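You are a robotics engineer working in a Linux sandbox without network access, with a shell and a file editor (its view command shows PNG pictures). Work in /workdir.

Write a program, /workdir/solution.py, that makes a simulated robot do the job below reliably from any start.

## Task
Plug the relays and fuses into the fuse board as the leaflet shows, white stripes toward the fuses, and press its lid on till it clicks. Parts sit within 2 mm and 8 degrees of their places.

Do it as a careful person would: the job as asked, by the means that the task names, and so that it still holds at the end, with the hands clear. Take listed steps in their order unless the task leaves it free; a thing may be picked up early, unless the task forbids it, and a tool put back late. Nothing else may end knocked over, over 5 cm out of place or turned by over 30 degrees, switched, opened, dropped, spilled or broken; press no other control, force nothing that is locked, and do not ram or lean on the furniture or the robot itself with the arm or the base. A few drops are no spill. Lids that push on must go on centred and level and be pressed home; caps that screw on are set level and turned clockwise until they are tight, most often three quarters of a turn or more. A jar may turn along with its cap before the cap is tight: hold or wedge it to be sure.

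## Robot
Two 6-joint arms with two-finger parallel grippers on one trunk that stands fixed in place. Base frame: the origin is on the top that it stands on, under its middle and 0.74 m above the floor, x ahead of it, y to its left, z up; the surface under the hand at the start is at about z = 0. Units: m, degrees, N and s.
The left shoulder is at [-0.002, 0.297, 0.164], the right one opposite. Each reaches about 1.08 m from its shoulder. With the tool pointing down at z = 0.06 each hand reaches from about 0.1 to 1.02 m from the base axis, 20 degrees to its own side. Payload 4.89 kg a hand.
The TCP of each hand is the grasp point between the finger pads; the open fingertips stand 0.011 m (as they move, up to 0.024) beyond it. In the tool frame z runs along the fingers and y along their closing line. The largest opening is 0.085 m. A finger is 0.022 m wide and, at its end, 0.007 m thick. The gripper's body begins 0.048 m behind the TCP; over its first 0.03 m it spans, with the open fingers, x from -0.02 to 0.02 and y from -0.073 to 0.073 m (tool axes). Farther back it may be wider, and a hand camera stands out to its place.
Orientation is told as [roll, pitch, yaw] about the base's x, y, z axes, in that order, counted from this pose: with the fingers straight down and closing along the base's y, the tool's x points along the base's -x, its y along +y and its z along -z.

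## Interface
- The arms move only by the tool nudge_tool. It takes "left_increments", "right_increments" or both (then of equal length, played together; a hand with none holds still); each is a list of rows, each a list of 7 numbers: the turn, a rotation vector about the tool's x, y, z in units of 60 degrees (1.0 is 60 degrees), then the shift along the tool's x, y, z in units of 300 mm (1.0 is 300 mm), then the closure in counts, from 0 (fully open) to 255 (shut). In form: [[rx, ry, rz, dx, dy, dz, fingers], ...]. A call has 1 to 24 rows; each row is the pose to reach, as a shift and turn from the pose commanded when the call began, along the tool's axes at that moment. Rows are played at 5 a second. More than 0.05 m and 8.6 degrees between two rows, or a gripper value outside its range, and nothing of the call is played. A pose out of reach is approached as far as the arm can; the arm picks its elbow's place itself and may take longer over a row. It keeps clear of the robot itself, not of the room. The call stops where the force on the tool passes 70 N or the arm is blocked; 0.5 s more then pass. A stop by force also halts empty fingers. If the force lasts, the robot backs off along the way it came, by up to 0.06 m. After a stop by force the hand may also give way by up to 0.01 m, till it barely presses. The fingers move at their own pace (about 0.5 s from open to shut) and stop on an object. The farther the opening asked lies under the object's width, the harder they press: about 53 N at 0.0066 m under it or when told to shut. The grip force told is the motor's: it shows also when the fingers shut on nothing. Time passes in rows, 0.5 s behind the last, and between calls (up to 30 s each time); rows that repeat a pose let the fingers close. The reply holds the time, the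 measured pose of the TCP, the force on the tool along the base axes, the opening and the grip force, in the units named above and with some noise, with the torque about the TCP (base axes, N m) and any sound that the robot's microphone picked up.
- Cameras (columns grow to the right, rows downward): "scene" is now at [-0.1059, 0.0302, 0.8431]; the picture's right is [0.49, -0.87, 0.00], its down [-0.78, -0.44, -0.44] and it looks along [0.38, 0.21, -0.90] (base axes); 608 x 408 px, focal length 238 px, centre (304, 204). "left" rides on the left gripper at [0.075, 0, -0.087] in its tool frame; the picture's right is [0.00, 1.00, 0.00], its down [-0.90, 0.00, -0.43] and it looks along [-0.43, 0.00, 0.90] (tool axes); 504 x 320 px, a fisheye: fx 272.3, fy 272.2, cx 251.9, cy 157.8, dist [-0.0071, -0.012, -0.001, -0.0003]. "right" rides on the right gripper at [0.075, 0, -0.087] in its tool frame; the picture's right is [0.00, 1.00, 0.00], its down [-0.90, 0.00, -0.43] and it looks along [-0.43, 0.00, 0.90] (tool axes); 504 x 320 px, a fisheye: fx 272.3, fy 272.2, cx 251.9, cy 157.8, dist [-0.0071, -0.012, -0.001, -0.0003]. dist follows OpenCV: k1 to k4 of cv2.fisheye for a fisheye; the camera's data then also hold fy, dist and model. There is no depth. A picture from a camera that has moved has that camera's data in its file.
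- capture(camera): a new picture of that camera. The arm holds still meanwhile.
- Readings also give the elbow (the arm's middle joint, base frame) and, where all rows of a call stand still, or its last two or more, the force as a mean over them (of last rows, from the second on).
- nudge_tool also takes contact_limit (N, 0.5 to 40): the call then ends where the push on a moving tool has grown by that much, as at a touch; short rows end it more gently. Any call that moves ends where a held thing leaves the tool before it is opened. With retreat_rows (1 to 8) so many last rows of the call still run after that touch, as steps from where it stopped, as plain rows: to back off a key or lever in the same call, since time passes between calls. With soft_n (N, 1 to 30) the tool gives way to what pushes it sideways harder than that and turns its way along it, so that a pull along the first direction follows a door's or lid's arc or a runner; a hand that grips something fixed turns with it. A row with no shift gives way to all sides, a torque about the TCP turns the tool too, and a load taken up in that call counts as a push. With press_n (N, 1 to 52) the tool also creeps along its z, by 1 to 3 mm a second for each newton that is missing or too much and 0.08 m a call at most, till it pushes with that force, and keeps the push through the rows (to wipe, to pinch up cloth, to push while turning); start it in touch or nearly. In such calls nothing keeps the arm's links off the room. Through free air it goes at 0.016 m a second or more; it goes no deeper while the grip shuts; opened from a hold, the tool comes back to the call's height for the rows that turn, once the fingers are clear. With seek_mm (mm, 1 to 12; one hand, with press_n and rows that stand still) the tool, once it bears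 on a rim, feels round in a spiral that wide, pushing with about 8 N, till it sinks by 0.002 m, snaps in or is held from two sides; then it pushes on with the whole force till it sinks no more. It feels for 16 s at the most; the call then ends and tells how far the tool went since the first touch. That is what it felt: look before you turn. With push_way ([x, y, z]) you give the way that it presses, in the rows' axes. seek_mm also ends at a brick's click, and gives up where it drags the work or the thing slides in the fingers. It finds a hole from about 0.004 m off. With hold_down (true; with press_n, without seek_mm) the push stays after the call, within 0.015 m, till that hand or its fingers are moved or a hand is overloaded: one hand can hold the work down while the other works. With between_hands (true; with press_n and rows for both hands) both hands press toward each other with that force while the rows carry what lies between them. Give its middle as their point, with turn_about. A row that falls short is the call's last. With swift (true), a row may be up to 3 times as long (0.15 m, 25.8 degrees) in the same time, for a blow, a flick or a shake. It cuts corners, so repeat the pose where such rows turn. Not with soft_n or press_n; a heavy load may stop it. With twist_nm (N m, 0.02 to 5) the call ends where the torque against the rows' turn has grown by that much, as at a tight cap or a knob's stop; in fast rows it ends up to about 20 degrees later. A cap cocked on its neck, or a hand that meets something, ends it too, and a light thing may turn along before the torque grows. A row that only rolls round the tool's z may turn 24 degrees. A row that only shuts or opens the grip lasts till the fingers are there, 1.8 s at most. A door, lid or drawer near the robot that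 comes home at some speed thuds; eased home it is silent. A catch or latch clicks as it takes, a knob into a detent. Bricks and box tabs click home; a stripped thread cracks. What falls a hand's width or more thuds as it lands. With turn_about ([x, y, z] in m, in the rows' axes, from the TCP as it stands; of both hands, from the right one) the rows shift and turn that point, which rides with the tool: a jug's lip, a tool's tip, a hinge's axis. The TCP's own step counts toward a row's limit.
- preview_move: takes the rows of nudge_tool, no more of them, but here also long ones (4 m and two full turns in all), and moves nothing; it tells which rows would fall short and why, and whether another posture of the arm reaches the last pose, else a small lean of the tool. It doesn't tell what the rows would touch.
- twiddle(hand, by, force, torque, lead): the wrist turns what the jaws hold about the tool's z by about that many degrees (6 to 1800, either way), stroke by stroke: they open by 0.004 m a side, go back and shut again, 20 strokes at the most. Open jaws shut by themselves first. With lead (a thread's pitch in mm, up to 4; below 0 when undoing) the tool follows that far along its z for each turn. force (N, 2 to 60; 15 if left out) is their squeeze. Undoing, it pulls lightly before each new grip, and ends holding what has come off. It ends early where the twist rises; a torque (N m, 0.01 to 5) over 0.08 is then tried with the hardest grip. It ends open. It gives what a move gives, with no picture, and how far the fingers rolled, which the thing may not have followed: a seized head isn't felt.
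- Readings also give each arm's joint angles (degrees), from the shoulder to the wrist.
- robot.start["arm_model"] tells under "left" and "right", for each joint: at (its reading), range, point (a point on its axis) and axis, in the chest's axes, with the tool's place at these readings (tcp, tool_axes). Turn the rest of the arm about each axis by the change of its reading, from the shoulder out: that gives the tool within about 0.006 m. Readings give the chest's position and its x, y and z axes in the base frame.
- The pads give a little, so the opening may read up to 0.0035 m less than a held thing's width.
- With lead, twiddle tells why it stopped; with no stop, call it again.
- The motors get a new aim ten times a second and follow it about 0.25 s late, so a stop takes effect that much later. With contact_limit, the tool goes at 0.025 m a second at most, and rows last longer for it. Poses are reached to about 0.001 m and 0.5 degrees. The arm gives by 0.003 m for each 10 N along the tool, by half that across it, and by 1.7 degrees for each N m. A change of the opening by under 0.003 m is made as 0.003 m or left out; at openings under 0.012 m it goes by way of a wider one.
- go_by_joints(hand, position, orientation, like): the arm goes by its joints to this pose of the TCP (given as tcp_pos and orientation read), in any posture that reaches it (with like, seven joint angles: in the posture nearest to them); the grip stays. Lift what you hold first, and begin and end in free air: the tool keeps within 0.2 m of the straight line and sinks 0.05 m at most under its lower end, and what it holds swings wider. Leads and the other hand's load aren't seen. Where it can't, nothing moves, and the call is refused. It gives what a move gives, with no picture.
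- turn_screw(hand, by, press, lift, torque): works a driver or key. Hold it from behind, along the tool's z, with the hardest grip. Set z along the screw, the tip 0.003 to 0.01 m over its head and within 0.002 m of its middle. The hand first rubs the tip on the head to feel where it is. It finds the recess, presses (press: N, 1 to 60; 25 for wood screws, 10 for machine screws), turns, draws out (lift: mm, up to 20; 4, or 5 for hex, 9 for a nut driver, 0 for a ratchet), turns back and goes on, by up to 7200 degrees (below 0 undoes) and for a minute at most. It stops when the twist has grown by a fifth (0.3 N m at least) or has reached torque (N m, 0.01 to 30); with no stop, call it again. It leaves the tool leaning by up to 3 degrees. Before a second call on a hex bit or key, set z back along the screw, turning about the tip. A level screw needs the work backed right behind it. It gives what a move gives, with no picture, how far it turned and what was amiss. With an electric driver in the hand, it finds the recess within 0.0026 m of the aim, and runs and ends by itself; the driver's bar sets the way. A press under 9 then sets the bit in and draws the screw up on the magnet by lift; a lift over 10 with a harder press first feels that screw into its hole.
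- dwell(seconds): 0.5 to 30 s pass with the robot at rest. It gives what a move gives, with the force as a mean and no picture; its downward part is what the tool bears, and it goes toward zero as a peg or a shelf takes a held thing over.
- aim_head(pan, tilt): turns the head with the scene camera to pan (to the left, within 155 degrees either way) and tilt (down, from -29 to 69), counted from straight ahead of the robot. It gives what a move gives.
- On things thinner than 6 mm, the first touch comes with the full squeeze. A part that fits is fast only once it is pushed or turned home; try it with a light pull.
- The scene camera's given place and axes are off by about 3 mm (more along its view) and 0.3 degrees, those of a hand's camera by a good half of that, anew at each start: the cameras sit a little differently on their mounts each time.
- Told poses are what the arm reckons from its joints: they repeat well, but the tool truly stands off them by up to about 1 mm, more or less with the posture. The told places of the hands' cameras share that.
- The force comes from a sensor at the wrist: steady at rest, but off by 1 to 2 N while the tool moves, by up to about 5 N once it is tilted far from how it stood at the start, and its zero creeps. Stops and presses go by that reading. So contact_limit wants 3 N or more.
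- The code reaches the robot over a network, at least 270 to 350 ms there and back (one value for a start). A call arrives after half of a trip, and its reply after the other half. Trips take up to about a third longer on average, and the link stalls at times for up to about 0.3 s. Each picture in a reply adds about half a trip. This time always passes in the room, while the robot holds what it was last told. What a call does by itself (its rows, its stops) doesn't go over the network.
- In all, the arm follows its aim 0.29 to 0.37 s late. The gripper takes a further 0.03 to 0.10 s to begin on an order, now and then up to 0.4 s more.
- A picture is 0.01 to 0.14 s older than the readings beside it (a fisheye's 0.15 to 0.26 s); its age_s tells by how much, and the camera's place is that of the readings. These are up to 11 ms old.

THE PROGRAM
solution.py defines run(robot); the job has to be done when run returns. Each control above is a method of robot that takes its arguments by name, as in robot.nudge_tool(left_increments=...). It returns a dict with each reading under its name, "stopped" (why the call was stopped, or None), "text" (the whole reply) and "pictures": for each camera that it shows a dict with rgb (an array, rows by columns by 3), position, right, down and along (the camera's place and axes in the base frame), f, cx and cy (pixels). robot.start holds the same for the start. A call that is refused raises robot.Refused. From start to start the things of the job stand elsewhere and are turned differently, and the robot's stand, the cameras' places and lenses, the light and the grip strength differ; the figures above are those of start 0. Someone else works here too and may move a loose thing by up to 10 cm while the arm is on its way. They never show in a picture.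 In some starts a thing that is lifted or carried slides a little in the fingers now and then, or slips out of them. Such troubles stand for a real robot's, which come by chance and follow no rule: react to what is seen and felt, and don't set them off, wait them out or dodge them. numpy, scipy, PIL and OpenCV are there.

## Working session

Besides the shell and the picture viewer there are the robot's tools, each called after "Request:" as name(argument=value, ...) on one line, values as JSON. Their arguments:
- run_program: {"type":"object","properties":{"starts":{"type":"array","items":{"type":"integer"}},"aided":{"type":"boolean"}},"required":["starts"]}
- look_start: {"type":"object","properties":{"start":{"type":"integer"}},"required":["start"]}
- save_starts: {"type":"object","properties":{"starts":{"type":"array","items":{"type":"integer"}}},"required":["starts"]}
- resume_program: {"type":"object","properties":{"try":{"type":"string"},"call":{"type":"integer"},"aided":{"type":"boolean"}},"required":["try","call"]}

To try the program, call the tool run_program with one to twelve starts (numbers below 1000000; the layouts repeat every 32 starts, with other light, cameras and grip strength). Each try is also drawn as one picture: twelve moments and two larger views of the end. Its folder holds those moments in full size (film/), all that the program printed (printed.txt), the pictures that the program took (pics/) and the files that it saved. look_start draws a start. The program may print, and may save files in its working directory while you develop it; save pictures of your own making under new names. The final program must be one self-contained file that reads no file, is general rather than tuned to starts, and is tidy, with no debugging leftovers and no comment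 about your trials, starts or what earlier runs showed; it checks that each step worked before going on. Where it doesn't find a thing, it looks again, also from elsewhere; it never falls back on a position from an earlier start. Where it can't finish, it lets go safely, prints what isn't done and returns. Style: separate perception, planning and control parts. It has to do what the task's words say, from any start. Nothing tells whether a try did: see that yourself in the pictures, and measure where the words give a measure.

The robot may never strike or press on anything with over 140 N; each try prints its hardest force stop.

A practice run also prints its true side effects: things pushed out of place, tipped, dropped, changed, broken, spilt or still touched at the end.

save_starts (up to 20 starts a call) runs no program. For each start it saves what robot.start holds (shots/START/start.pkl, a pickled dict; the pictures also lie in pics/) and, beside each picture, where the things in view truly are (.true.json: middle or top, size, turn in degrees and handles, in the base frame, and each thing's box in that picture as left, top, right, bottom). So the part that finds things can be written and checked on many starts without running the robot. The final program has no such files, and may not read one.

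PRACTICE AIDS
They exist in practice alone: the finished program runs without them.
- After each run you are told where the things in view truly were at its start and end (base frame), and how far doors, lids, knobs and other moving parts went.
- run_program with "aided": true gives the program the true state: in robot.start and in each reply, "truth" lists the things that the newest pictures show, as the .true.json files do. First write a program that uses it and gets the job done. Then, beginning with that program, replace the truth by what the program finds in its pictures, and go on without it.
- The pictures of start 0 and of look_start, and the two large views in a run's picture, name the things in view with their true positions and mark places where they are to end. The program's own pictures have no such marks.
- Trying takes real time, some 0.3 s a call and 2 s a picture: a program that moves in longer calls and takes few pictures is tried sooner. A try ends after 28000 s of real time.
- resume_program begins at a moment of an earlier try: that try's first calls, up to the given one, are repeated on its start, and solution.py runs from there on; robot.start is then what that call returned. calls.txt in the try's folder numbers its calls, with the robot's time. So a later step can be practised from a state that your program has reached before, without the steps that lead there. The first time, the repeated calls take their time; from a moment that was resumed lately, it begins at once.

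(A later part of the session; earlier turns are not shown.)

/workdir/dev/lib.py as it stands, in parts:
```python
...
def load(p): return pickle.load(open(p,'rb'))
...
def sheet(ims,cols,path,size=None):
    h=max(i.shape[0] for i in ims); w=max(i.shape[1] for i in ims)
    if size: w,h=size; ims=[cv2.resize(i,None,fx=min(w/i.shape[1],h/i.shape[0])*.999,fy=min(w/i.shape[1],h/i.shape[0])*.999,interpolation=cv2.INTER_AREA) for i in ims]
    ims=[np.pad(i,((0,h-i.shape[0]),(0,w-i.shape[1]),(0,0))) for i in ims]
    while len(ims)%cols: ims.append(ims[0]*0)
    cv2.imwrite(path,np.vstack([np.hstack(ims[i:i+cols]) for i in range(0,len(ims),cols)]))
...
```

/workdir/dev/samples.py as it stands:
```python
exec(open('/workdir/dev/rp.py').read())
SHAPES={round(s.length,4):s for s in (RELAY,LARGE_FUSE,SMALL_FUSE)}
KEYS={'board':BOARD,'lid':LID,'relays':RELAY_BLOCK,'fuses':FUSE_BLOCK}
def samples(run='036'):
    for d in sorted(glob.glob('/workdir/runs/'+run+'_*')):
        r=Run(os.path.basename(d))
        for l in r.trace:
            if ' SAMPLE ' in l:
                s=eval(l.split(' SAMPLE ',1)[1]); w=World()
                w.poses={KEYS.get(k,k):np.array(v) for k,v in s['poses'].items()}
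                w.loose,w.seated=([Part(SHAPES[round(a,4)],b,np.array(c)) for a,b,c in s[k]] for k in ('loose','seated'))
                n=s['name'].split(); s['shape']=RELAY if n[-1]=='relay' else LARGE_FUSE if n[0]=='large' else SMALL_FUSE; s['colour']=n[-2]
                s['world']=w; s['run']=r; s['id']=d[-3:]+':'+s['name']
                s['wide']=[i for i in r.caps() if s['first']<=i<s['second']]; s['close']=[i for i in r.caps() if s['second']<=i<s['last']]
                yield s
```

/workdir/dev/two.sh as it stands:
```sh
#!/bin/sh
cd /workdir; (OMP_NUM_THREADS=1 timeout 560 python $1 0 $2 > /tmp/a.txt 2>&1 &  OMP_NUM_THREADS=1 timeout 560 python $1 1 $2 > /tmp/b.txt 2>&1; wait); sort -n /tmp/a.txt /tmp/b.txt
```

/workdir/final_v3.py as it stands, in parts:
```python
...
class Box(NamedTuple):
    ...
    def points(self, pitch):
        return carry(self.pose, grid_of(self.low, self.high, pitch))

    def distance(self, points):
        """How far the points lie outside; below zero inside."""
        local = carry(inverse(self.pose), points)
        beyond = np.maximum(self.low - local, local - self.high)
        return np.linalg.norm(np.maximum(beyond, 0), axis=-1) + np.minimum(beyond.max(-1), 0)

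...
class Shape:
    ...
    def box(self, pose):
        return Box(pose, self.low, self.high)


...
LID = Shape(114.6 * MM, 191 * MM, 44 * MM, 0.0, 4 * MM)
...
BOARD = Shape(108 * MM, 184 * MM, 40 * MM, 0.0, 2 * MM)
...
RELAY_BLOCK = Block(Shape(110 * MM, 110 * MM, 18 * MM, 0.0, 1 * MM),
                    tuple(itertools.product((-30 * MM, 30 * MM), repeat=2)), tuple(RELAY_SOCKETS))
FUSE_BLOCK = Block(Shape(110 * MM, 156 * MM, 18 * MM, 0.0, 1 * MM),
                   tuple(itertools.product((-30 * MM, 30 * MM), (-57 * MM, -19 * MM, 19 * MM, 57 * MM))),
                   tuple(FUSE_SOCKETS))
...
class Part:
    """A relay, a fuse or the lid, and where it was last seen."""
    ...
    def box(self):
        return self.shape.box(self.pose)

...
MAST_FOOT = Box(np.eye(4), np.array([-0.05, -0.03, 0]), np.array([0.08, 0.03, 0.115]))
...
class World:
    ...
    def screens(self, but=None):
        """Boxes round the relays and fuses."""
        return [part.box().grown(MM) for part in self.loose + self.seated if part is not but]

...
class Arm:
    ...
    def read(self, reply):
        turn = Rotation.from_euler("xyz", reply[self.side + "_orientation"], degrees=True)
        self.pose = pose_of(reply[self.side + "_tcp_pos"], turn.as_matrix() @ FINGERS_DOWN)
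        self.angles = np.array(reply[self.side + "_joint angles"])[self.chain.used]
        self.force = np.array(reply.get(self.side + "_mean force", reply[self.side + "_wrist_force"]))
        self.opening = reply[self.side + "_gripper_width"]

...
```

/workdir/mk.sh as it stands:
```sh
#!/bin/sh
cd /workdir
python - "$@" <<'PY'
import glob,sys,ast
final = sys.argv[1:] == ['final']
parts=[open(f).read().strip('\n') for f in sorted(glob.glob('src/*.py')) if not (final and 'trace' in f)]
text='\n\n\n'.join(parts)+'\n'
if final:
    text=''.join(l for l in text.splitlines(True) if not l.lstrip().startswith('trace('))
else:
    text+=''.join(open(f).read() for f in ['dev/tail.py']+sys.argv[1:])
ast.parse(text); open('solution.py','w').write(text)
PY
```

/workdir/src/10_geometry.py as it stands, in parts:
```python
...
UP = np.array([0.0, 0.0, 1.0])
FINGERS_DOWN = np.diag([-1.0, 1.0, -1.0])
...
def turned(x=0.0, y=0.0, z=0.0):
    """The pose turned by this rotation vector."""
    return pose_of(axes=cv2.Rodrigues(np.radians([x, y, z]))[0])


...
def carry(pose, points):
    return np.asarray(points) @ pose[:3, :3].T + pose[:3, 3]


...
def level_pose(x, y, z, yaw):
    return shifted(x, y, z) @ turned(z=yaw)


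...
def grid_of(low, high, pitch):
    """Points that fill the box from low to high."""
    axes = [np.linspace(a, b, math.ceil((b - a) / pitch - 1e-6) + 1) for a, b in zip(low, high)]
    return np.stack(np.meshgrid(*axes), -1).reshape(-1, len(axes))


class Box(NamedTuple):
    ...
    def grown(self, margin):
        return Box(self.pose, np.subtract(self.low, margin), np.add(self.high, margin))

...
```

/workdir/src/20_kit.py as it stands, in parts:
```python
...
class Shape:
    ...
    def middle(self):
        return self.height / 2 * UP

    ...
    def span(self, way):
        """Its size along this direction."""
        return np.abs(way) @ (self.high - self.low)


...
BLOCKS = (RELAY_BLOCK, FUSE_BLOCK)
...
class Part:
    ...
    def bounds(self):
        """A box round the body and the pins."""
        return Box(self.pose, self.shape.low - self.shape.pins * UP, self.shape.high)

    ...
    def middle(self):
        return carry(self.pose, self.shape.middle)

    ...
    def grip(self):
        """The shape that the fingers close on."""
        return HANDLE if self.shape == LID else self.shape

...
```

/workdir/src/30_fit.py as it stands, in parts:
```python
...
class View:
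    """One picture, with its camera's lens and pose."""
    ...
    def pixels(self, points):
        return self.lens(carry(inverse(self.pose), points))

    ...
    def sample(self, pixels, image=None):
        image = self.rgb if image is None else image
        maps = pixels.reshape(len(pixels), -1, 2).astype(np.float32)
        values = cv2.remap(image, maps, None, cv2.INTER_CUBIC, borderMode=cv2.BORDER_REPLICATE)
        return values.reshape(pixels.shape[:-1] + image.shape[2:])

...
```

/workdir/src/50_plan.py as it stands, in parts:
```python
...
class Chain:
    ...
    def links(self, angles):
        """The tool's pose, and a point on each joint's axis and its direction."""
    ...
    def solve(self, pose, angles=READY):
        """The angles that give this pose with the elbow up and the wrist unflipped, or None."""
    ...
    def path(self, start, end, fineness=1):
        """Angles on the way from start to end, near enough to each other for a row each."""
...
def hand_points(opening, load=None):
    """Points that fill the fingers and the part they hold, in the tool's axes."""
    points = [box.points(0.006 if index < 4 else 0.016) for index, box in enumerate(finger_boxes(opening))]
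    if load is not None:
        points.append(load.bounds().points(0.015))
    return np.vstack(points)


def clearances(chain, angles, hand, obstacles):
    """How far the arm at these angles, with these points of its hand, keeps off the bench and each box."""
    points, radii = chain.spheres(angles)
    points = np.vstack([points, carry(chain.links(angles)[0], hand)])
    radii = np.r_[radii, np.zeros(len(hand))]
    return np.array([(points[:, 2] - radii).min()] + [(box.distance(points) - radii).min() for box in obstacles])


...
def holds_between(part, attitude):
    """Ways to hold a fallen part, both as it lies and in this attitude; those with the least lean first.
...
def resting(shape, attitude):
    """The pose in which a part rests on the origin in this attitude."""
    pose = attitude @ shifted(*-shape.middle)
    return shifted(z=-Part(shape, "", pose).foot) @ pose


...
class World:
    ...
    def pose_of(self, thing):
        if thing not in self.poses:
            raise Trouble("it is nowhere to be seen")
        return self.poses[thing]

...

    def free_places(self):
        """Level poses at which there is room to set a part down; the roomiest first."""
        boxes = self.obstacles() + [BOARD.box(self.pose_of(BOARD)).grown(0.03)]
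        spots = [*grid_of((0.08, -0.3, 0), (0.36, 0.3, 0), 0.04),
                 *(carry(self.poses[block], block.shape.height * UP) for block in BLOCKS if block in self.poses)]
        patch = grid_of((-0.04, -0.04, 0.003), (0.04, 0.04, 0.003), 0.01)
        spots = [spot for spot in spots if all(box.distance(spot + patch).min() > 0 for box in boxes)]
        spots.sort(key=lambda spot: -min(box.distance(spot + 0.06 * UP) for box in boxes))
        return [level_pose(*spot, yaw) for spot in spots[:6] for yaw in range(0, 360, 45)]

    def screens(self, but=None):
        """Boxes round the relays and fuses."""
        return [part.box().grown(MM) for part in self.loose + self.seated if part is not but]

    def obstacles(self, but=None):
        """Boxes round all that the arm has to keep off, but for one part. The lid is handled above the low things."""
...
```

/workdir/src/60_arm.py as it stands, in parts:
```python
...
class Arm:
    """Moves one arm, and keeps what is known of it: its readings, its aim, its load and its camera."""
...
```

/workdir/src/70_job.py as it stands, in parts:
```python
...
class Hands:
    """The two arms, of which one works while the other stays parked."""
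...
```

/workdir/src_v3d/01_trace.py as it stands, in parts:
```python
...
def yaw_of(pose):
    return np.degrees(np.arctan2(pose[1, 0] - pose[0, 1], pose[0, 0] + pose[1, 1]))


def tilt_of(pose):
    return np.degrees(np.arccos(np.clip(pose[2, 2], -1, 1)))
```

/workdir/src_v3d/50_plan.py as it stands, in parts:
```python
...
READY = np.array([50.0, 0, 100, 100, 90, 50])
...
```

```bash
cd /workdir; cat dev/rp.py; ./mk.sh; cat > dev/u10.py <<'EOF'
exec(open('/workdir/dev/samples.py').read())
F={**load('/tmp/fits0.pkl'),**load('/tmp/fits1.pkl')}
for n,s in enumerate(samples()):
    t=s['truth']
    if t is None: print(n,s['id'],'no truth'); continue
    w=s['world']
    if F.get(n) is None: print(n,s['id'],t['centre'],t.get('tilt'),'no fit'); continue
    part=Part(s['shape'],s['colour'],F[n])
    pts=part.bounds().points(0.002)
    named={'mast':MAST_FOOT,'board':BOARD.box(w.poses[BOARD]),'rel':RELAY_BLOCK.shape.box(w.poses[RELAY_BLOCK]),'fus':FUSE_BLOCK.shape.box(w.poses[FUSE_BLOCK]),'lid':LID.box(w.poses[LID])}
    d={k:round(1e3*b.distance(pts).min()) for k,b in named.items()}
    d['part']=round(1e3*min([b.distance(pts).min() for b in w.screens()]+[1]))
    print(n,s['id'],t['centre'],t.get('tilt'),'up',part.pose[2,:3].round(2),{k:v for k,v in d.items() if v<30})
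EOF
python dev/u10.py; cp final_v3.py /tmp/keep.py
```

```text
exec(open('/workdir/dev/lib.py').read())
class Run:
    def __init__(s,name):
        s.dir=sorted(glob.glob('/workdir/runs/'+name+'*'))[0]; s.start,s.log=load(s.dir+'/log.pkl')
        s.trace=open(s.dir+'/trace.txt').read().split('\n')
        s.mount={}; s.board={}
        for side in ('left','right'):
            s.mount[side]=inverse(s.state(-1,side)[0])@View(s.start['pictures'][side]).pose
        cache=s.dir+'/cal.pkl'
        if os.path.exists(cache): s.mount,s.board=load(cache); return
        b=None
        for l in s.trace:
            if ' calibrate [' in l:
                i=int(l[1:l.index(']')]); cs=[j for j in s.caps() if j<i]; side=s.log[cs[-1]][1]['camera']
                if side in s.board: continue
                if b is None: b=find_things(s.view([j for j in cs if s.log[j][1]["camera"]=="scene"][0]),BASES,None,True)[BOARD]
                vs=[s.view(j) for j in cs[-4:] if s.log[j][1]['camera']==side]
                top,c,sup=calibrate(vs,b); s.mount[side]=s.mount[side]@c; s.board[side]=top; b=top@shifted(z=-.04)
        pickle.dump((s.mount,s.board),open(cache,'wb'))
    def caps(s): return [i for i,(n,k,r) in enumerate(s.log) if n=='capture']
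    def state(s,i,side):
        r=[r for n,k,r in s.log[:i+1] if isinstance(r,dict) and side+'_tcp_pos' in r]; r=r[-1] if r else s.start
        return pose_of(r[side+'_tcp_pos'],Rotation.from_euler('xyz',r[side+'_orientation'],degrees=True).as_matrix()@FINGERS_DOWN),r[side+'_gripper_width']
    def view(s,i):
        n,k,r=s.log[i]; c=k['camera']; p=dict(r['pictures'][c]); p['rgb']=cv2.imdecode(p['rgb'],1)
        if c=='scene': return View(p)
        pose,op=s.state(i,c); v=View(p,pose@s.mount[c],[b.grown(MM).at(pose) for b in finger_boxes(op)]); v.tool=pose; v.opening=op; return v
def crop(v,box,sc=2,gain=1.3):
    im=(255*(v.rgb[box[1]:box[3],box[0]:box[2],::-1]/255)**(1/gain)).astype(np.uint8)
    return cv2.resize(im,None,fx=sc,fy=sc,interpolation=cv2.INTER_CUBIC)[::-1,::-1].copy()
def held_report(r):
    out=[]
    for i in r.caps():
        n,k,rep=r.log[i]
        if k['camera']=='scene' or 'truth' not in rep: continue
        tool,op=r.state(i,k['camera'])
        st=[x for _,_,x in r.log[:i] if isinstance(x,dict) and k['camera']+'_finger_force' in x][-1]
        if st[k['camera']+'_finger_force']<20: continue
        if not rep['truth']: continue
        t=min(rep['truth'],key=lambda t:np.linalg.norm(np.array(t['centre'])-tool[:3,3]))
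        out.append((i,t['name'],carry(inverse(tool),t['centre'])*1e3,t.get('tilt'),round(tilt_of(tool@pose_of(axes=FINGERS_DOWN)))))
    return out
def moved_report(r):
    last={}
    for i in r.caps():
        for t in r.log[i][2].get('truth',[]):
            if 'block' in t['name'] or 'leaflet' in t['name'] or 'tray' in t['name'] or 'lid' in t['name']:
                c=np.array(t['centre'])
                if t['name'] in last and np.linalg.norm(c-last[t['name']][0])>0.0025 and c[2]<0.035+0.2*('leaflet' in t['name']): print('  moved',i,t['name'],last[t['name']],c,t['yaw'])
                last[t['name']]=(c,t['yaw'],i)

def truth_parts(r,i):
    out=[]
    for t in r.log[i][2].get('truth',[]):
        w=t['name'].split()
        if w[-1] not in('relay','fuse'): continue
        shape=RELAY if w[-1]=='relay' else LARGE_FUSE if w[0]=='large' else SMALL_FUSE
        c=t['centre']; out.append(Part(shape,w[-2],level_pose(c[0],c[1],c[2]-(shape.height+shape.pins)/2+shape.pins,t['yaw']+90)))
    return out
0 113:black relay [-0.002, 0.154, 0.014] 90 up [ 0. -1. -0.] {'rel': 10, 'part': 28}
1 113:green relay [0.333, 0.031, 0.014] 90 up [ 1.  0. -0.] {}
2 113:black relay [0.105, 0.112, 0.026] 0 no fit
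3 113:large orange fuse [0.029, -0.176, 0.033] 90 up [ 1. -0. -0.] {'fus': 0, 'part': 10}
4 113:large green fuse [0.125, -0.21, 0.022] 0 no fit
5 113:large red fuse [0.01, -0.093, 0.004] 90 up [ 0.  1. -0.] {'fus': 4, 'part': 28}
6 113:large yellow fuse [0.084, -0.146, 0.022] 0 no fit
7 113:large blue fuse [0.082, -0.067, 0.004] 90 up [ 0.  1. -0.] {'mast': 22, 'board': 26, 'fus': 2, 'part': 26}
8 113:small red fuse [0.075, -0.243, 0.021] 0 no fit
9 114:grey relay [0.203, 0.33, 0.014] 90 no fit
10 114:green relay [0.014, 0.257, 0.014] 90 up [ 1.  0. -0.] {'rel': -3}
11 114:black relay [0.184, 0.18, 0.014] 90 up [0. 1. 0.] {'rel': 21, 'lid': -5}
12 114:large orange fuse [0.176, -0.238, 0.022] 90 up [-0. -1. -0.] {'fus': 0, 'part': 11}
13 114:large green fuse no truth
14 114:large yellow fuse no truth
15 114:large blue fuse no truth
16 114:small blue fuse no truth
17 114:small red fuse no truth
18 114:small yellow fuse no truth
19 115:black relay [0.045, 0.212, 0.031] 27 up [ 0.46 -0.03  0.89] {'rel': -9, 'part': 28}
20 115:grey relay [0.089, 0.288, 0.026] 0 no fit
21 115:green relay [0.031, 0.272, 0.026] 0 no fit
22 115:black relay [0.13, 0.191, 0.014] 90 up [ 1. -0. -0.] {'rel': 1, 'lid': 12}
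23 115:large green fuse [0.059, -0.075, 0.004] 90 up [-0.  1. -0.] {'mast': 23}
24 115:large red fuse [0.058, -0.183, 0.033] 90 up [-1. -0.  0.] {'fus': 0, 'part': 1}
25 115:small red fuse [0.189, -0.19, 0.003] 90 up [ 0.  1. -0.] {}
26 115:small yellow fuse [0.123, -0.142, 0.003] 90 up [0. 1. 0.] {'fus': 11}
27 116:black relay [0.159, 0.134, 0.014] 90 up [-1. -0.  0.] {'board': 20, 'lid': 17}
28 116:grey relay [0.08, 0.207, 0.033] 25 up [ 0.31 -0.27  0.91] {'rel': -9, 'part': 23}
29 116:green relay [0.095, -0.024, 0.014] 90 up [ 1. -0.  0.] {'mast': -6, 'board': 10}
30 116:black relay [-1.501, 1.357, -0.726] 90 no fit
31 116:large red fuse [0.09, 0.011, 0.004] 90 up [-0.  1.  0.] {'mast': -9, 'board': 15}
32 116:large yellow fuse [0.297, -0.158, 0.017] 180 up [ 0. -0. -1.] {}
33 116:large blue fuse [-0.004, -0.089, 0.004] 90 up [ 0. -1.  0.] {}
34 116:small blue fuse [0.261, -0.228, 0.009] 180 up [ 0. -0. -1.] {'fus': 29}
35 116:small red fuse [0.107, -0.296, 0.021] 90 up [ 0. -1.  0.] {'fus': 0}
36 117:grey relay [0.067, 0.166, 0.033] 25 up [ 0.32 -0.27  0.91] {'rel': -9, 'part': 22}
37 117:green relay [0.131, 0.083, 0.059] 0 up [ 0. -0.  1.] {'board': 0}
38 117:black relay [0.076, 0.027, 0.014] 90 no fit
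39 118:black relay [0.052, 0.047, 0.014] 90 no fit
40 118:black relay [0.259, 0.113, 0.019] 180 up [-0.  0. -1.] {'lid': 12}
41 118:large green fuse [0.116, -0.24, 0.022] 0 no fit
42 118:large red fuse [0.035, -0.079, 0.004] 90 up [-0. -1. -0.] {'mast': 27, 'fus': 23}
43 118:large blue fuse [0.137, -0.046, 0.044] 90 up [-0. -1. -0.] {'board': 0, 'part': 0}
44 118:small blue fuse [0.065, -0.138, 0.021] 0 no fit
45 118:small red fuse [0.062, -0.267, 0.021] 0 no fit
46 118:small yellow fuse [0.161, -0.184, 0.003] 90 up [-0.  1. -0.] {}
```

```bash
cd /workdir; cat dev/lib.py; cat > dev/u11.py <<'EOF'
exec(open('/workdir/dev/samples.py').read())
F={**load('/tmp/fits0.pkl'),**load('/tmp/fits1.pkl')}
class Fake:
    def __init__(s,start): s.start=start
Arm.reaches=lambda self,poses: True
want=list(map(int,sys.argv[1:]))
for n,s in enumerate(samples()):
    if n not in want: continue
    w=s['world']; h=Hands(Fake(s['run'].start),w); part=Part(s['shape'],s['colour'],F[n])
    print(n,s['id'],part.middle.round(3),'x axis',part.pose[:3,0].round(2),'z axis',part.pose[:3,2].round(2),{str(k)[:12]:(v[:2,3].round(3),round(yaw_of(v))) for k,v in w.poses.items()})
    print(' places',[p[:3,3].round(2).tolist() for p in w.free_places()[::8]])
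    for side in ('left','right'):
        h.arm=h.arms[side]; h.arm.aim=h.arm.chain.links(READY)[0]; h.arm.opening=0.085
        for name,att in [('up',turned())]+[('side%d'%i,resting(part.shape,x)) for i,x in enumerate(SIDES)]:
            out=[]
            for hold in holds_between(part,att):
                a=h.arm.chain.solve(part.pose@hold)
                if a is None: out.append('%.0f:noik'%tilt_of(part.pose@hold@pose_of(axes=FINGERS_DOWN))); continue
                c=clearances(h.arm.chain,a,hand_points(part.grip.span(hold[:3,1])+0.008),w.obstacles(but=part))
                out.append('%.0f:%d=%.0f'%(tilt_of(part.pose@hold@pose_of(axes=FINGERS_DOWN)),c.argmin(),c.min()*1e3))
            print('  ',side,name,out)
EOF
python dev/u11.py 46 26 32 23 22 7
```

```text
import glob,pickle,sys,os
_src=''.join(open(f).read() for f in sorted(glob.glob('/workdir/src/*.py')))
exec(compile(_src,'all','exec'))
np.set_printoptions(precision=3,suppress=True,linewidth=170)
def load(p): return pickle.load(open(p,'rb'))
def pic(p):
    d=load(p if p.endswith('.pkl') else p+'.pkl'); return list(d['pictures'].values())[0]
def draw(view,edges,pose,sc=4,box=None,gain=1.3):
    e=edges.where(view.in_sight(carry(pose,edges.point))); px=view.pixels(carry(pose,e.point))
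    if box is None:
        lo=np.maximum(px.min(0).astype(int)-15,0); hi=px.max(0).astype(int)+15
    else: lo,hi=np.array(box[:2]),np.array(box[2:])
    im=(255*(view.rgb[lo[1]:hi[1],lo[0]:hi[0],::-1]/255)**(1/gain)).astype(np.uint8)
    im=cv2.resize(im,None,fx=sc,fy=sc,interpolation=cv2.INTER_CUBIC)
    for p in ((px-lo+0.5)*sc-0.5): cv2.circle(im,(int(round(p[0]*16)),int(round(p[1]*16))),14,(255,0,255),-1,cv2.LINE_AA,4)
    return im[::-1,::-1].copy() if view.bend is not None else im
def sheet(ims,cols,path,size=None):
    h=max(i.shape[0] for i in ims); w=max(i.shape[1] for i in ims)
    if size: w,h=size; ims=[cv2.resize(i,None,fx=min(w/i.shape[1],h/i.shape[0])*.999,fy=min(w/i.shape[1],h/i.shape[0])*.999,interpolation=cv2.INTER_AREA) for i in ims]
    ims=[np.pad(i,((0,h-i.shape[0]),(0,w-i.shape[1]),(0,0))) for i in ims]
    while len(ims)%cols: ims.append(ims[0]*0)
    cv2.imwrite(path,np.vstack([np.hstack(ims[i:i+cols]) for i in range(0,len(ims),cols)]))
BASES=[shifted(0.06,0.42),shifted(0.06,-0.42)]
7 113:large blue fuse [ 0.089 -0.066  0.004] x axis [-0.01  1.    0.  ] z axis [ 1.    0.01 -0.  ] {'Shape(length': (array([0.252, 0.204]), 6), 'Block(shape=': (array([ 0.069, -0.178]), 33), 'leaflet': (array([ 0.484, -0.079]), 3), 'wall': (array([-0.   , -0.593]), 0)}
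 places [[0.24, -0.3, 0.0], [0.28, -0.3, 0.0], [0.2, -0.3, 0.0], [0.08, 0.3, 0.0], [0.28, -0.26, 0.0], [0.24, -0.26, 0.0]]
   left up ['45:4=-24', '45:4=-9', '30:12=-3', '30:6=-2', '60:4=-34', '60:12=-16']
   left side0 ['0:1=-9', '0:1=-9', '15:1=-29', '15:1=-29', '15:6=-2', '15:6=-2', '30:1=-29', '30:1=-29', '30:12=-3', '30:6=-2', '45:1=-29', '45:1=-29', '45:4=-24', '45:4=-9', '60:1=-29', '60:1=-29', '60:4=-34', '60:12=-16']
   left side1 []
   left side2 []
   left side3 []
   right up ['45:4=-24', '45:4=-9', '30:12=-3', '30:6=-2', '60:4=-34', '60:12=-16']
   right side0 ['0:1=-9', '0:1=-9', '15:1=-29', '15:1=-29', '15:6=-2', '15:6=-2', '30:1=-29', '30:1=-29', '30:12=-3', '30:6=-2', '45:1=-29', '45:1=-29', '45:4=-24', '45:4=-9', '60:1=-29', '60:1=-29', '60:4=-34', '60:12=-16']
   right side1 []
   right side2 []
   right side3 []
22 115:black relay [0.134 0.194 0.014] x axis [ 0. -0.  1.] z axis [ 0.81  0.59 -0.  ] {'Shape(length': (array([0.224, 0.212]), -3), 'Block(shape=': (array([ 0.062, -0.244]), 1), 'leaflet': (array([0.434, 0.073]), 0), 'wall': (array([ 0.003, -0.545]), 0)}
 places [[0.28, -0.3, 0.0], [0.32, -0.3, 0.0], [0.36, -0.3, 0.0], [0.24, -0.26, 0.0], [0.24, -0.3, 0.0], [0.28, -0.26, 0.0]]
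   left up ['45:7=-22', '45:7=-30', '30:7=-13', '30:7=-13', '60:7=-25', '60:7=-53']
   left side0 []
   left side1 []
   left side2 []
   left side3 ['0:5=-7', '0:5=-7', '15:5=-7', '15:5=-7', '15:noik', '15:noik', '30:5=-6', '30:5=-6', '30:7=-13', '30:7=-13', '45:5=-8', '45:5=-8', '45:7=-22', '45:7=-30', '60:0=-19', '60:5=-8', '60:7=-25', '60:7=-53']
   right up ['45:7=-22', '45:7=-30', '30:7=-13', '30:7=-13', '60:7=-25', '60:7=-53']
   right side0 []
   right side1 []
   right side2 []
   right side3 ['0:5=-7', '0:5=-7', '15:5=-7', '15:5=-7', '15:5=-7', '15:5=-7', '30:5=-6', '30:5=-6', '30:7=-13', '30:7=-13', '45:1=-18', '45:1=-19', '45:7=-22', '45:7=-30', '60:1=-64', '60:1=-64', '60:7=-25', '60:7=-53']
23 115:large green fuse [ 0.064 -0.071  0.004] x axis [-0.67  0.74 -0.  ] z axis [ 0.74  0.67 -0.  ] {'Shape(length': (array([0.224, 0.212]), -3), 'Block(shape=': (array([ 0.058, -0.238]), 0), 'leaflet': (array([0.434, 0.067]), 0), 'wall': (array([ 0.001, -0.543]), 0)}
 places [[0.28, -0.3, 0.0], [0.32, -0.3, 0.0], [0.36, -0.3, 0.0], [0.24, -0.26, 0.0], [0.24, -0.3, 0.0], [0.28, -0.26, 0.0]]
   left up ['45:1=-30', '45:1=-30', '30:1=-29', '30:1=-29', '60:4=-46', '60:1=-21']
   left side0 ['0:1=-20', '0:1=-20', '15:1=-9', '15:1=-9', '15:1=-29', '15:1=-29', '30:0=1', '30:0=1', '30:1=-29', '30:1=-29', '45:0=1', '45:0=1', '45:1=-30', '45:1=-30', '60:0=1', '60:0=-20', '60:4=-46', '60:1=-21']
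   left side1 []
   left side2 []
   left side3 []
   right up ['45:1=-30', '45:1=-30', '30:1=-29', '30:1=-29', '60:noik', '60:1=-21']
   right side0 ['0:1=-20', '0:1=-20', '15:1=-9', '15:1=-9', '15:1=-29', '15:1=-29', '30:0=1', '30:0=1', '30:1=-29', '30:1=-29', '45:noik', '45:noik', '45:1=-30', '45:1=-30', '60:10=-10', '60:0=-20', '60:noik', '60:1=-21']
   right side1 []
   right side2 []
   right side3 []
26 115:small yellow fuse [ 0.127 -0.142  0.003] x axis [0.15 0.99 0.  ] z axis [ 0.99 -0.15  0.  ] {'Shape(length': (array([0.225, 0.211]), -3), 'Block(shape=': (array([ 0.058, -0.239]), 0), 'leaflet': (array([0.435, 0.071]), 0), 'wall': (array([ 0.   , -0.548]), 0)}
 places [[0.28, -0.3, 0.0], [0.32, -0.3, 0.0], [0.36, -0.3, 0.0], [0.24, -0.26, 0.0], [0.24, -0.3, 0.0], [0.28, -0.26, 0.0]]
   left up ['60:3=-25', '60:3=-25']
   left side0 ['0:6=1', '0:6=1', '15:6=-0', '15:6=-0', '15:6=-0', '15:6=-0', '30:6=-0', '30:6=-0', '30:6=-1', '30:6=-1', '45:6=1', '45:6=1', '45:6=-3', '45:6=-3', '60:3=-23', '60:3=-23', '60:1=-35', '60:1=-35']
   left side1 []
   left side2 []
   left side3 []
   right up ['60:0=-20', '60:4=-6']
   right side0 ['0:6=1', '0:6=1', '15:6=-0', '15:6=-0', '15:6=-0', '15:6=-0', '30:6=-0', '30:6=-0', '30:6=-1', '30:6=-1', '45:6=1', '45:6=1', '45:6=-3', '45:6=-3', '60:0=-20', '60:4=-6', '60:6=-4', '60:0=-20']
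   right side1 []
   right side2 []
   right side3 []
32 116:large yellow fuse [ 0.297 -0.158  0.011] x axis [ 0.5  -0.86  0.  ] z axis [ 0.  0. -1.] {'Shape(length': (array([0.234, 0.274]), 3), 'Block(shape=': (array([ 0.155, -0.245]), -19), 'leaflet': (array([ 0.412, -0.096]), 3), 'wall': (array([-0.   , -0.538]), 0)}
 places [[0.08, 0.3, 0.0], [0.36, 0.3, 0.0], [0.36, 0.26, 0.0], [0.36, 0.22, 0.0], [0.05, 0.19, 0.02], [0.36, 0.18, 0.0]]
   left up []
   left side0 ['45:6=-2', '45:3=-2', '30:3=-4', '30:3=-4', '60:6=-34', '60:3=-1']
   left side1 ['45:3=-82', '45:3=-90', '60:3=-104', '60:3=-103', '30:3=-47', '30:3=-85']
   left side2 ['45:4=-24', '45:noik', '30:3=-7', '30:noik', '60:4=-35', '60:noik']
   left side3 ['45:3=-55', '45:noik', '60:3=-83', '60:noik', '30:3=-37', '30:noik']
   right up []
   right side0 ['45:noik', '45:noik', '30:noik', '30:noik', '60:noik', '60:noik']
   right side1 ['45:3=-68', '45:noik', '60:3=-103', '60:noik', '30:3=-35', '30:noik']
   right side2 ['45:4=-24', '45:3=-7', '30:3=-7', '30:3=-7', '60:4=-35', '60:3=-8']
   right side3 ['45:3=-48', '45:3=-56', '60:3=-62', '60:3=-71', '30:3=-37', '30:3=-37']
46 118:small yellow fuse [ 0.158 -0.185  0.003] x axis [ 0.36 -0.93 -0.  ] z axis [-0.93 -0.36 -0.  ] {'Shape(length': (array([0.263, 0.241]), 0), 'Block(shape=': (array([ 0.063, -0.202]), 26), 'leaflet': (array([ 0.422, -0.159]), -21), 'wall': (array([-0.001, -0.591]), 0)}
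 places [[0.08, 0.3, 0.0], [0.08, 0.26, 0.0], [0.12, 0.3, 0.0], [0.12, 0.26, 0.0], [0.2, -0.26, 0.0], [0.08, 0.22, 0.0]]
   left up ['60:6=-32', '60:6=-4']
   left side0 ['0:0=1', '0:0=1', '15:0=1', '15:0=1', '15:0=1', '15:0=1', '30:4=-2', '30:4=-2', '30:0=1', '30:0=1', '45:4=-9', '45:4=-9', '45:6=-2', '45:0=1', '60:4=-13', '60:0=-20', '60:6=-34', '60:6=-4']
   left side1 []
   left side2 []
   left side3 []
   right up ['60:noik', '60:noik']
   right side0 ['0:0=1', '0:0=1', '15:0=1', '15:0=1', '15:noik', '15:noik', '30:4=-2', '30:noik', '30:noik', '30:noik', '45:4=-9', '45:noik', '45:noik', '45:noik', '60:3=-32', '60:noik', '60:noik', '60:noik']
   right side1 []
   right side2 []
   right side3 []
```

```bash
cd /workdir; ls shots | tr '\n' ' '; ls shots/0 shots/0/pics; python - <<'EOF'
import json,glob,numpy as np
for s in range(32):
    fs=glob.glob(f'/workdir/shots/{s}/pics/*scene*.true.json')
    if not fs: continue
    d=json.load(open(fs[0])); d=d if isinstance(d,list) else d.get('things',d)
    print(s,[(t['name'],t.get('centre',t.get('top'))[:2],t.get('size')) if s==0 else (t['name'][:10],t.get('centre',t.get('top'))[:2]) for t in d if not (t['name'].endswith('fuse') or t['name'].endswith('relay'))])
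EOF
```

```text
0 1 10 11 12 13 14 15 16 17 18 19 2 3 4 5 6 7 8 9 shots/0:
pics
start.pkl

shots/0/pics:
000_left.json
000_left.png
000_left.true.json
000_right.json
000_right.png
000_right.true.json
000_scene.json
000_scene.png
000_scene.true.json
0 [('clear lid', [0.227, 0.295], [0.191, 0.115, 0.064]), ('fuse board leaflet', [0.484, -0.039], [0.42, 0.193, 0.265])]
1 [('clear lid', [0.212, 0.261]), ('fuse board', [0.463, -0.025]), ('fuse block', [0.235, -0.209])]
2 [('clear lid', [0.334, 0.184]), ('fuse board', [0.407, -0.148])]
3 [('clear lid', [0.231, 0.229]), ('fuse board', [0.466, 0.042]), ('fuse block', [0.249, -0.206])]
4 [('clear lid', [0.286, 0.224]), ('fuse board', [0.501, -0.096])]
5 [('clear lid', [0.228, 0.231]), ('fuse board', [0.457, 0.031]), ('fuse block', [0.079, -0.205])]
6 [('clear lid', [0.238, 0.193]), ('fuse board', [0.433, -0.073])]
7 [('clear lid', [0.257, 0.258]), ('fuse board', [0.494, -0.093])]
8 [('clear lid', [0.298, 0.249]), ('fuse board', [0.426, -0.097]), ('fuse block', [0.208, -0.275])]
9 [('clear lid', [0.254, 0.271]), ('fuse board', [0.484, -0.012]), ('fuse block', [0.196, -0.228])]
10 [('clear lid', [0.252, 0.271]), ('fuse board', [0.482, 0.018]), ('fuse block', [0.229, -0.293])]
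11 [('clear lid', [0.243, 0.259]), ('fuse board', [0.466, -0.046]), ('fuse block', [0.16, -0.26])]
12 [('clear lid', [0.27, 0.274]), ('fuse board', [0.39, -0.08])]
13 [('clear lid', [0.25, 0.258]), ('fuse board', [0.462, -0.125])]
14 [('clear lid', [0.263, 0.232]), ('fuse board', [0.481, 0.005])]
15 [('clear lid', [0.313, 0.267]), ('fuse board', [0.398, -0.088]), ('fuse block', [0.123, -0.244])]
16 [('clear lid', [0.211, 0.245]), ('fuse board', [0.47, 0.132])]
17 [('clear lid', [0.249, 0.204]), ('fuse board', [0.476, -0.071])]
18 [('clear lid', [0.255, 0.216]), ('fuse board', [0.487, 0.091]), ('fuse block', [0.205, -0.268])]
19 [('clear lid', [0.222, 0.215]), ('fuse board', [0.427, 0.074]), ('fuse block', [0.057, -0.238])]
```

View /workdir/start0/pics/000_scene.png

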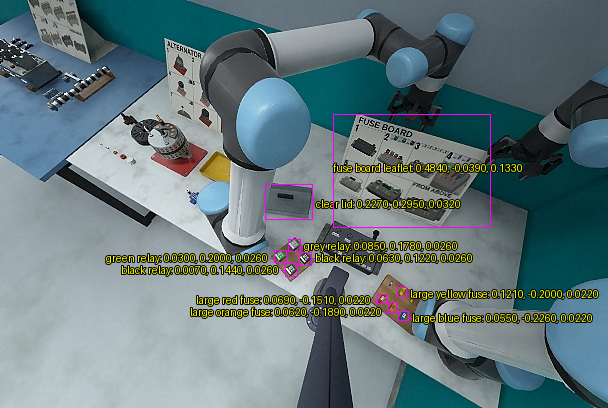

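```bash
cd /workdir; cat > dev/u12.py <<'EOF'
exec(open('/workdir/dev/rp.py').read())
ims=[]
for d in sorted(glob.glob('/workdir/runs/034_*'))[:12]:
    f=sorted(glob.glob(d+'/pics/*scene.png'))
    import json
    f=[x for x in f if not os.path.basename(x).startswith('000')][0]
    p=json.load(open(f[:-4]+'.json')); p['rgb']=cv2.imread(f)[...,::-1]
    v=View(p)
    xs=np.arange(0.55,-0.1,-0.0022); ys=np.arange(0.5,-0.5,-0.0022)
    P=np.dstack([*np.meshgrid(xs,ys,indexing='ij'),np.zeros((len(xs),len(ys)))])
    im=v.sample(v.pixels(P)).clip(0,255).astype(np.uint8)[...,::-1].copy()
    for x,y in itertools.product((0.08,0.36),(-0.3,0.3)): cv2.circle(im,(int((0.5-y)/0.0022),int((0.55-x)/0.0022)),3,(255,0,255),-1)
    ims.append(im)
sheet(ims,3,'/workdir/tmp/top.png')
EOF
python dev/u12.py
```

```text
(no output)
```

View /workdir/tmp/top.png

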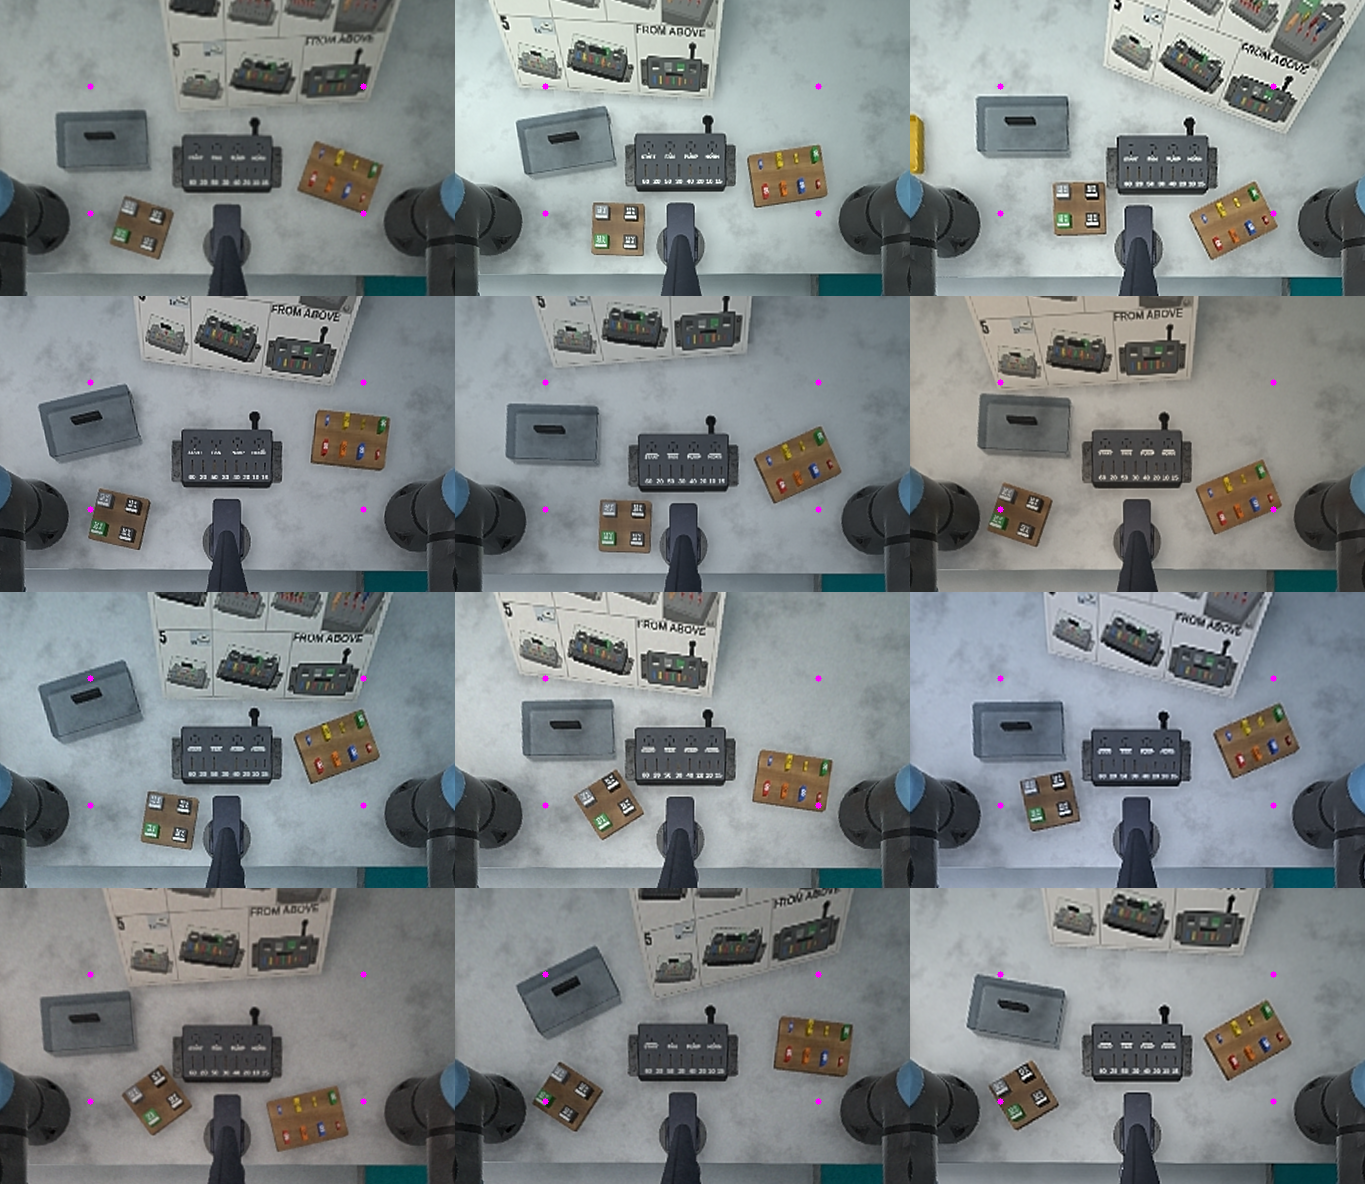

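```bash
cd /workdir; python - <<'EOF'
p='src/50_plan.py'; s=open(p).read()
a=s.index('    def free_places(self):'); b=s.index('    def screens(self')
s=s[:a]+'''    def free_places(self):
        """Level poses at which there is room to set a part down; the roomiest first."""
        boxes = self.obstacles() + [BOARD.box(self.pose_of(BOARD)).grown(0.03)]
        spots = [*grid_of((0.06, -0.28, 0), (0.34, 0.28, 0), 0.07),
                 *(carry(self.poses[block], block.shape.height * UP) for block in BLOCKS if block in self.poses)]
        patch = grid_of((-0.03, -0.03, 0.003), (0.03, 0.03, 0.003), 0.01)
        spots = [spot for spot in spots if all(box.distance(spot + patch).min() > 0 for box in boxes)]
        spots += list(carry(self.pose_of(LID), [(0, y, LID.height) for y in (-0.07, 0.07)]))
        spots.sort(key=lambda spot: -min(box.distance(spot + 0.06 * UP) for box in boxes))
        return [level_pose(*spot, yaw) for spot in spots for yaw in range(0, 360, 45)]

'''+s[b:]
open(p,'w').write(s)
EOF
dev/two.sh dev/u9.py 2>&1 | cut -c1-260
```

```text
0 113:black relay [-0.002, 0.154, 0.014] 90 12 ['[259. 132.  55.] up [0. 0. 1.] tilt 60', 'pick 30'] [3] 12 s
1 113:green relay [0.333, 0.031, 0.014] 90 12 ['[ 270. -280.   11.] up [0. 0. 1.] tilt 45', 'pick 45'] [3] 7 s
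3 113:large orange fuse [0.029, -0.176, 0.033] 90 14 ['[  34. -179.   18.] up [0. 0. 1.] tilt 45', 'pick 45'] [3] 2 s
5 113:large red fuse [0.01, -0.093, 0.004] 90 14 ['[ 270. -269.    4.] up [0. 1. 0.] tilt 15', 'pick 15', '[  13. -147.   18.] up [0. 0. 1.] tilt 60', 'pick 30'] [8] 14 s
7 113:large blue fuse [0.082, -0.067, 0.004] 90 14 ['left NO', 'right NO'] [0] 86 s
10 114:green relay [0.014, 0.257, 0.014] 90 12 ['[ 209. -266.   29.] up [0. 0. 1.] tilt 60', 'pick 30'] [3] 12 s
11 114:black relay [0.184, 0.18, 0.014] 90 13 ['right NO', 'left NO'] [0] 118 s
12 114:large orange fuse [0.176, -0.238, 0.022] 90 11 ['[  71. -210.    4.] up [ 0. -1.  0.] tilt 0', 'pick 0', '[ 181. -243.   18.] up [ 0. -0.  1.] tilt 45', 'pick 45'] [10] 14 s
19 115:black relay stands
22 115:black relay [0.13, 0.191, 0.014] 90 13 ['right NO', 'left NO'] [0] 94 s
23 115:large green fuse [0.059, -0.075, 0.004] 90 12 ['[ 81. 247.  22.] up [0. 1. 0.] tilt 45', 'pick 45', '[  88. -296.   18.] up [ 0. -0.  1.] tilt 30', 'pick 60'] [32] 78 s
24 115:large red fuse [0.058, -0.183, 0.033] 90 12 ['[  27. -182.   18.] up [ 0. -0.  1.] tilt 45', 'pick 45'] [3] 3 s
25 115:small red fuse [0.189, -0.19, 0.003] 90 12 ['[ 276. -280.    3.] up [0. 1. 0.] tilt 0', 'pick 0', '[  28. -297.   18.] up [-0. -0.  1.] tilt 30', 'pick 60'] [14] 16 s
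26 115:small yellow fuse [0.123, -0.142, 0.003] 90 13 ['left NO', 'right NO'] [0] 98 s
27 116:black relay [0.159, 0.134, 0.014] 90 13 ['[ 270. -293.   14.] up [-1.  0.  0.] tilt 0', 'pick 0', '[ 270. -280.   11.] up [0. 0. 1.] tilt 60', 'pick 30'] [9] 56 s
28 116:grey relay stands
29 116:green relay [0.095, -0.024, 0.014] 90 13 ['[ 270. -293.   14.] up [1. 0. 0.] tilt 15', 'pick 15', '[ 156. -242.   29.] up [0. 0. 1.] tilt 60', 'pick 30'] [11] 120 s
31 116:large red fuse [0.09, 0.011, 0.004] 90 12 ['left NO', 'right NO'] [0] 83 s
33 116:large blue fuse [-0.004, -0.089, 0.004] 90 12 ['[ 120. -253.   18.] up [ 0. -0.  1.] tilt 30', 'pick 60'] [3] 2 s
35 116:small red fuse [0.107, -0.296, 0.021] 90 12 ['[ 276. -280.    3.] up [ 0. -1.  0.] tilt 0', 'pick 0', '[ 108. -290.   18.] up [ 0. -0.  1.] tilt 30', 'pick 60'] [10] 14 s
37 117:green relay stands
42 118:large red fuse [0.035, -0.079, 0.004] 90 10 ['[ 200. -291.    4.] up [ 0. -1.  0.] tilt 15', 'pick 15', '[  12. -165.   18.] up [-0. -0.  1.] tilt 45', 'pick 45'] [8] 14 s
46 118:small yellow fuse [0.161, -0.184, 0.003] 90 11 ['left NO', 'right NO'] [0] 142 s
```

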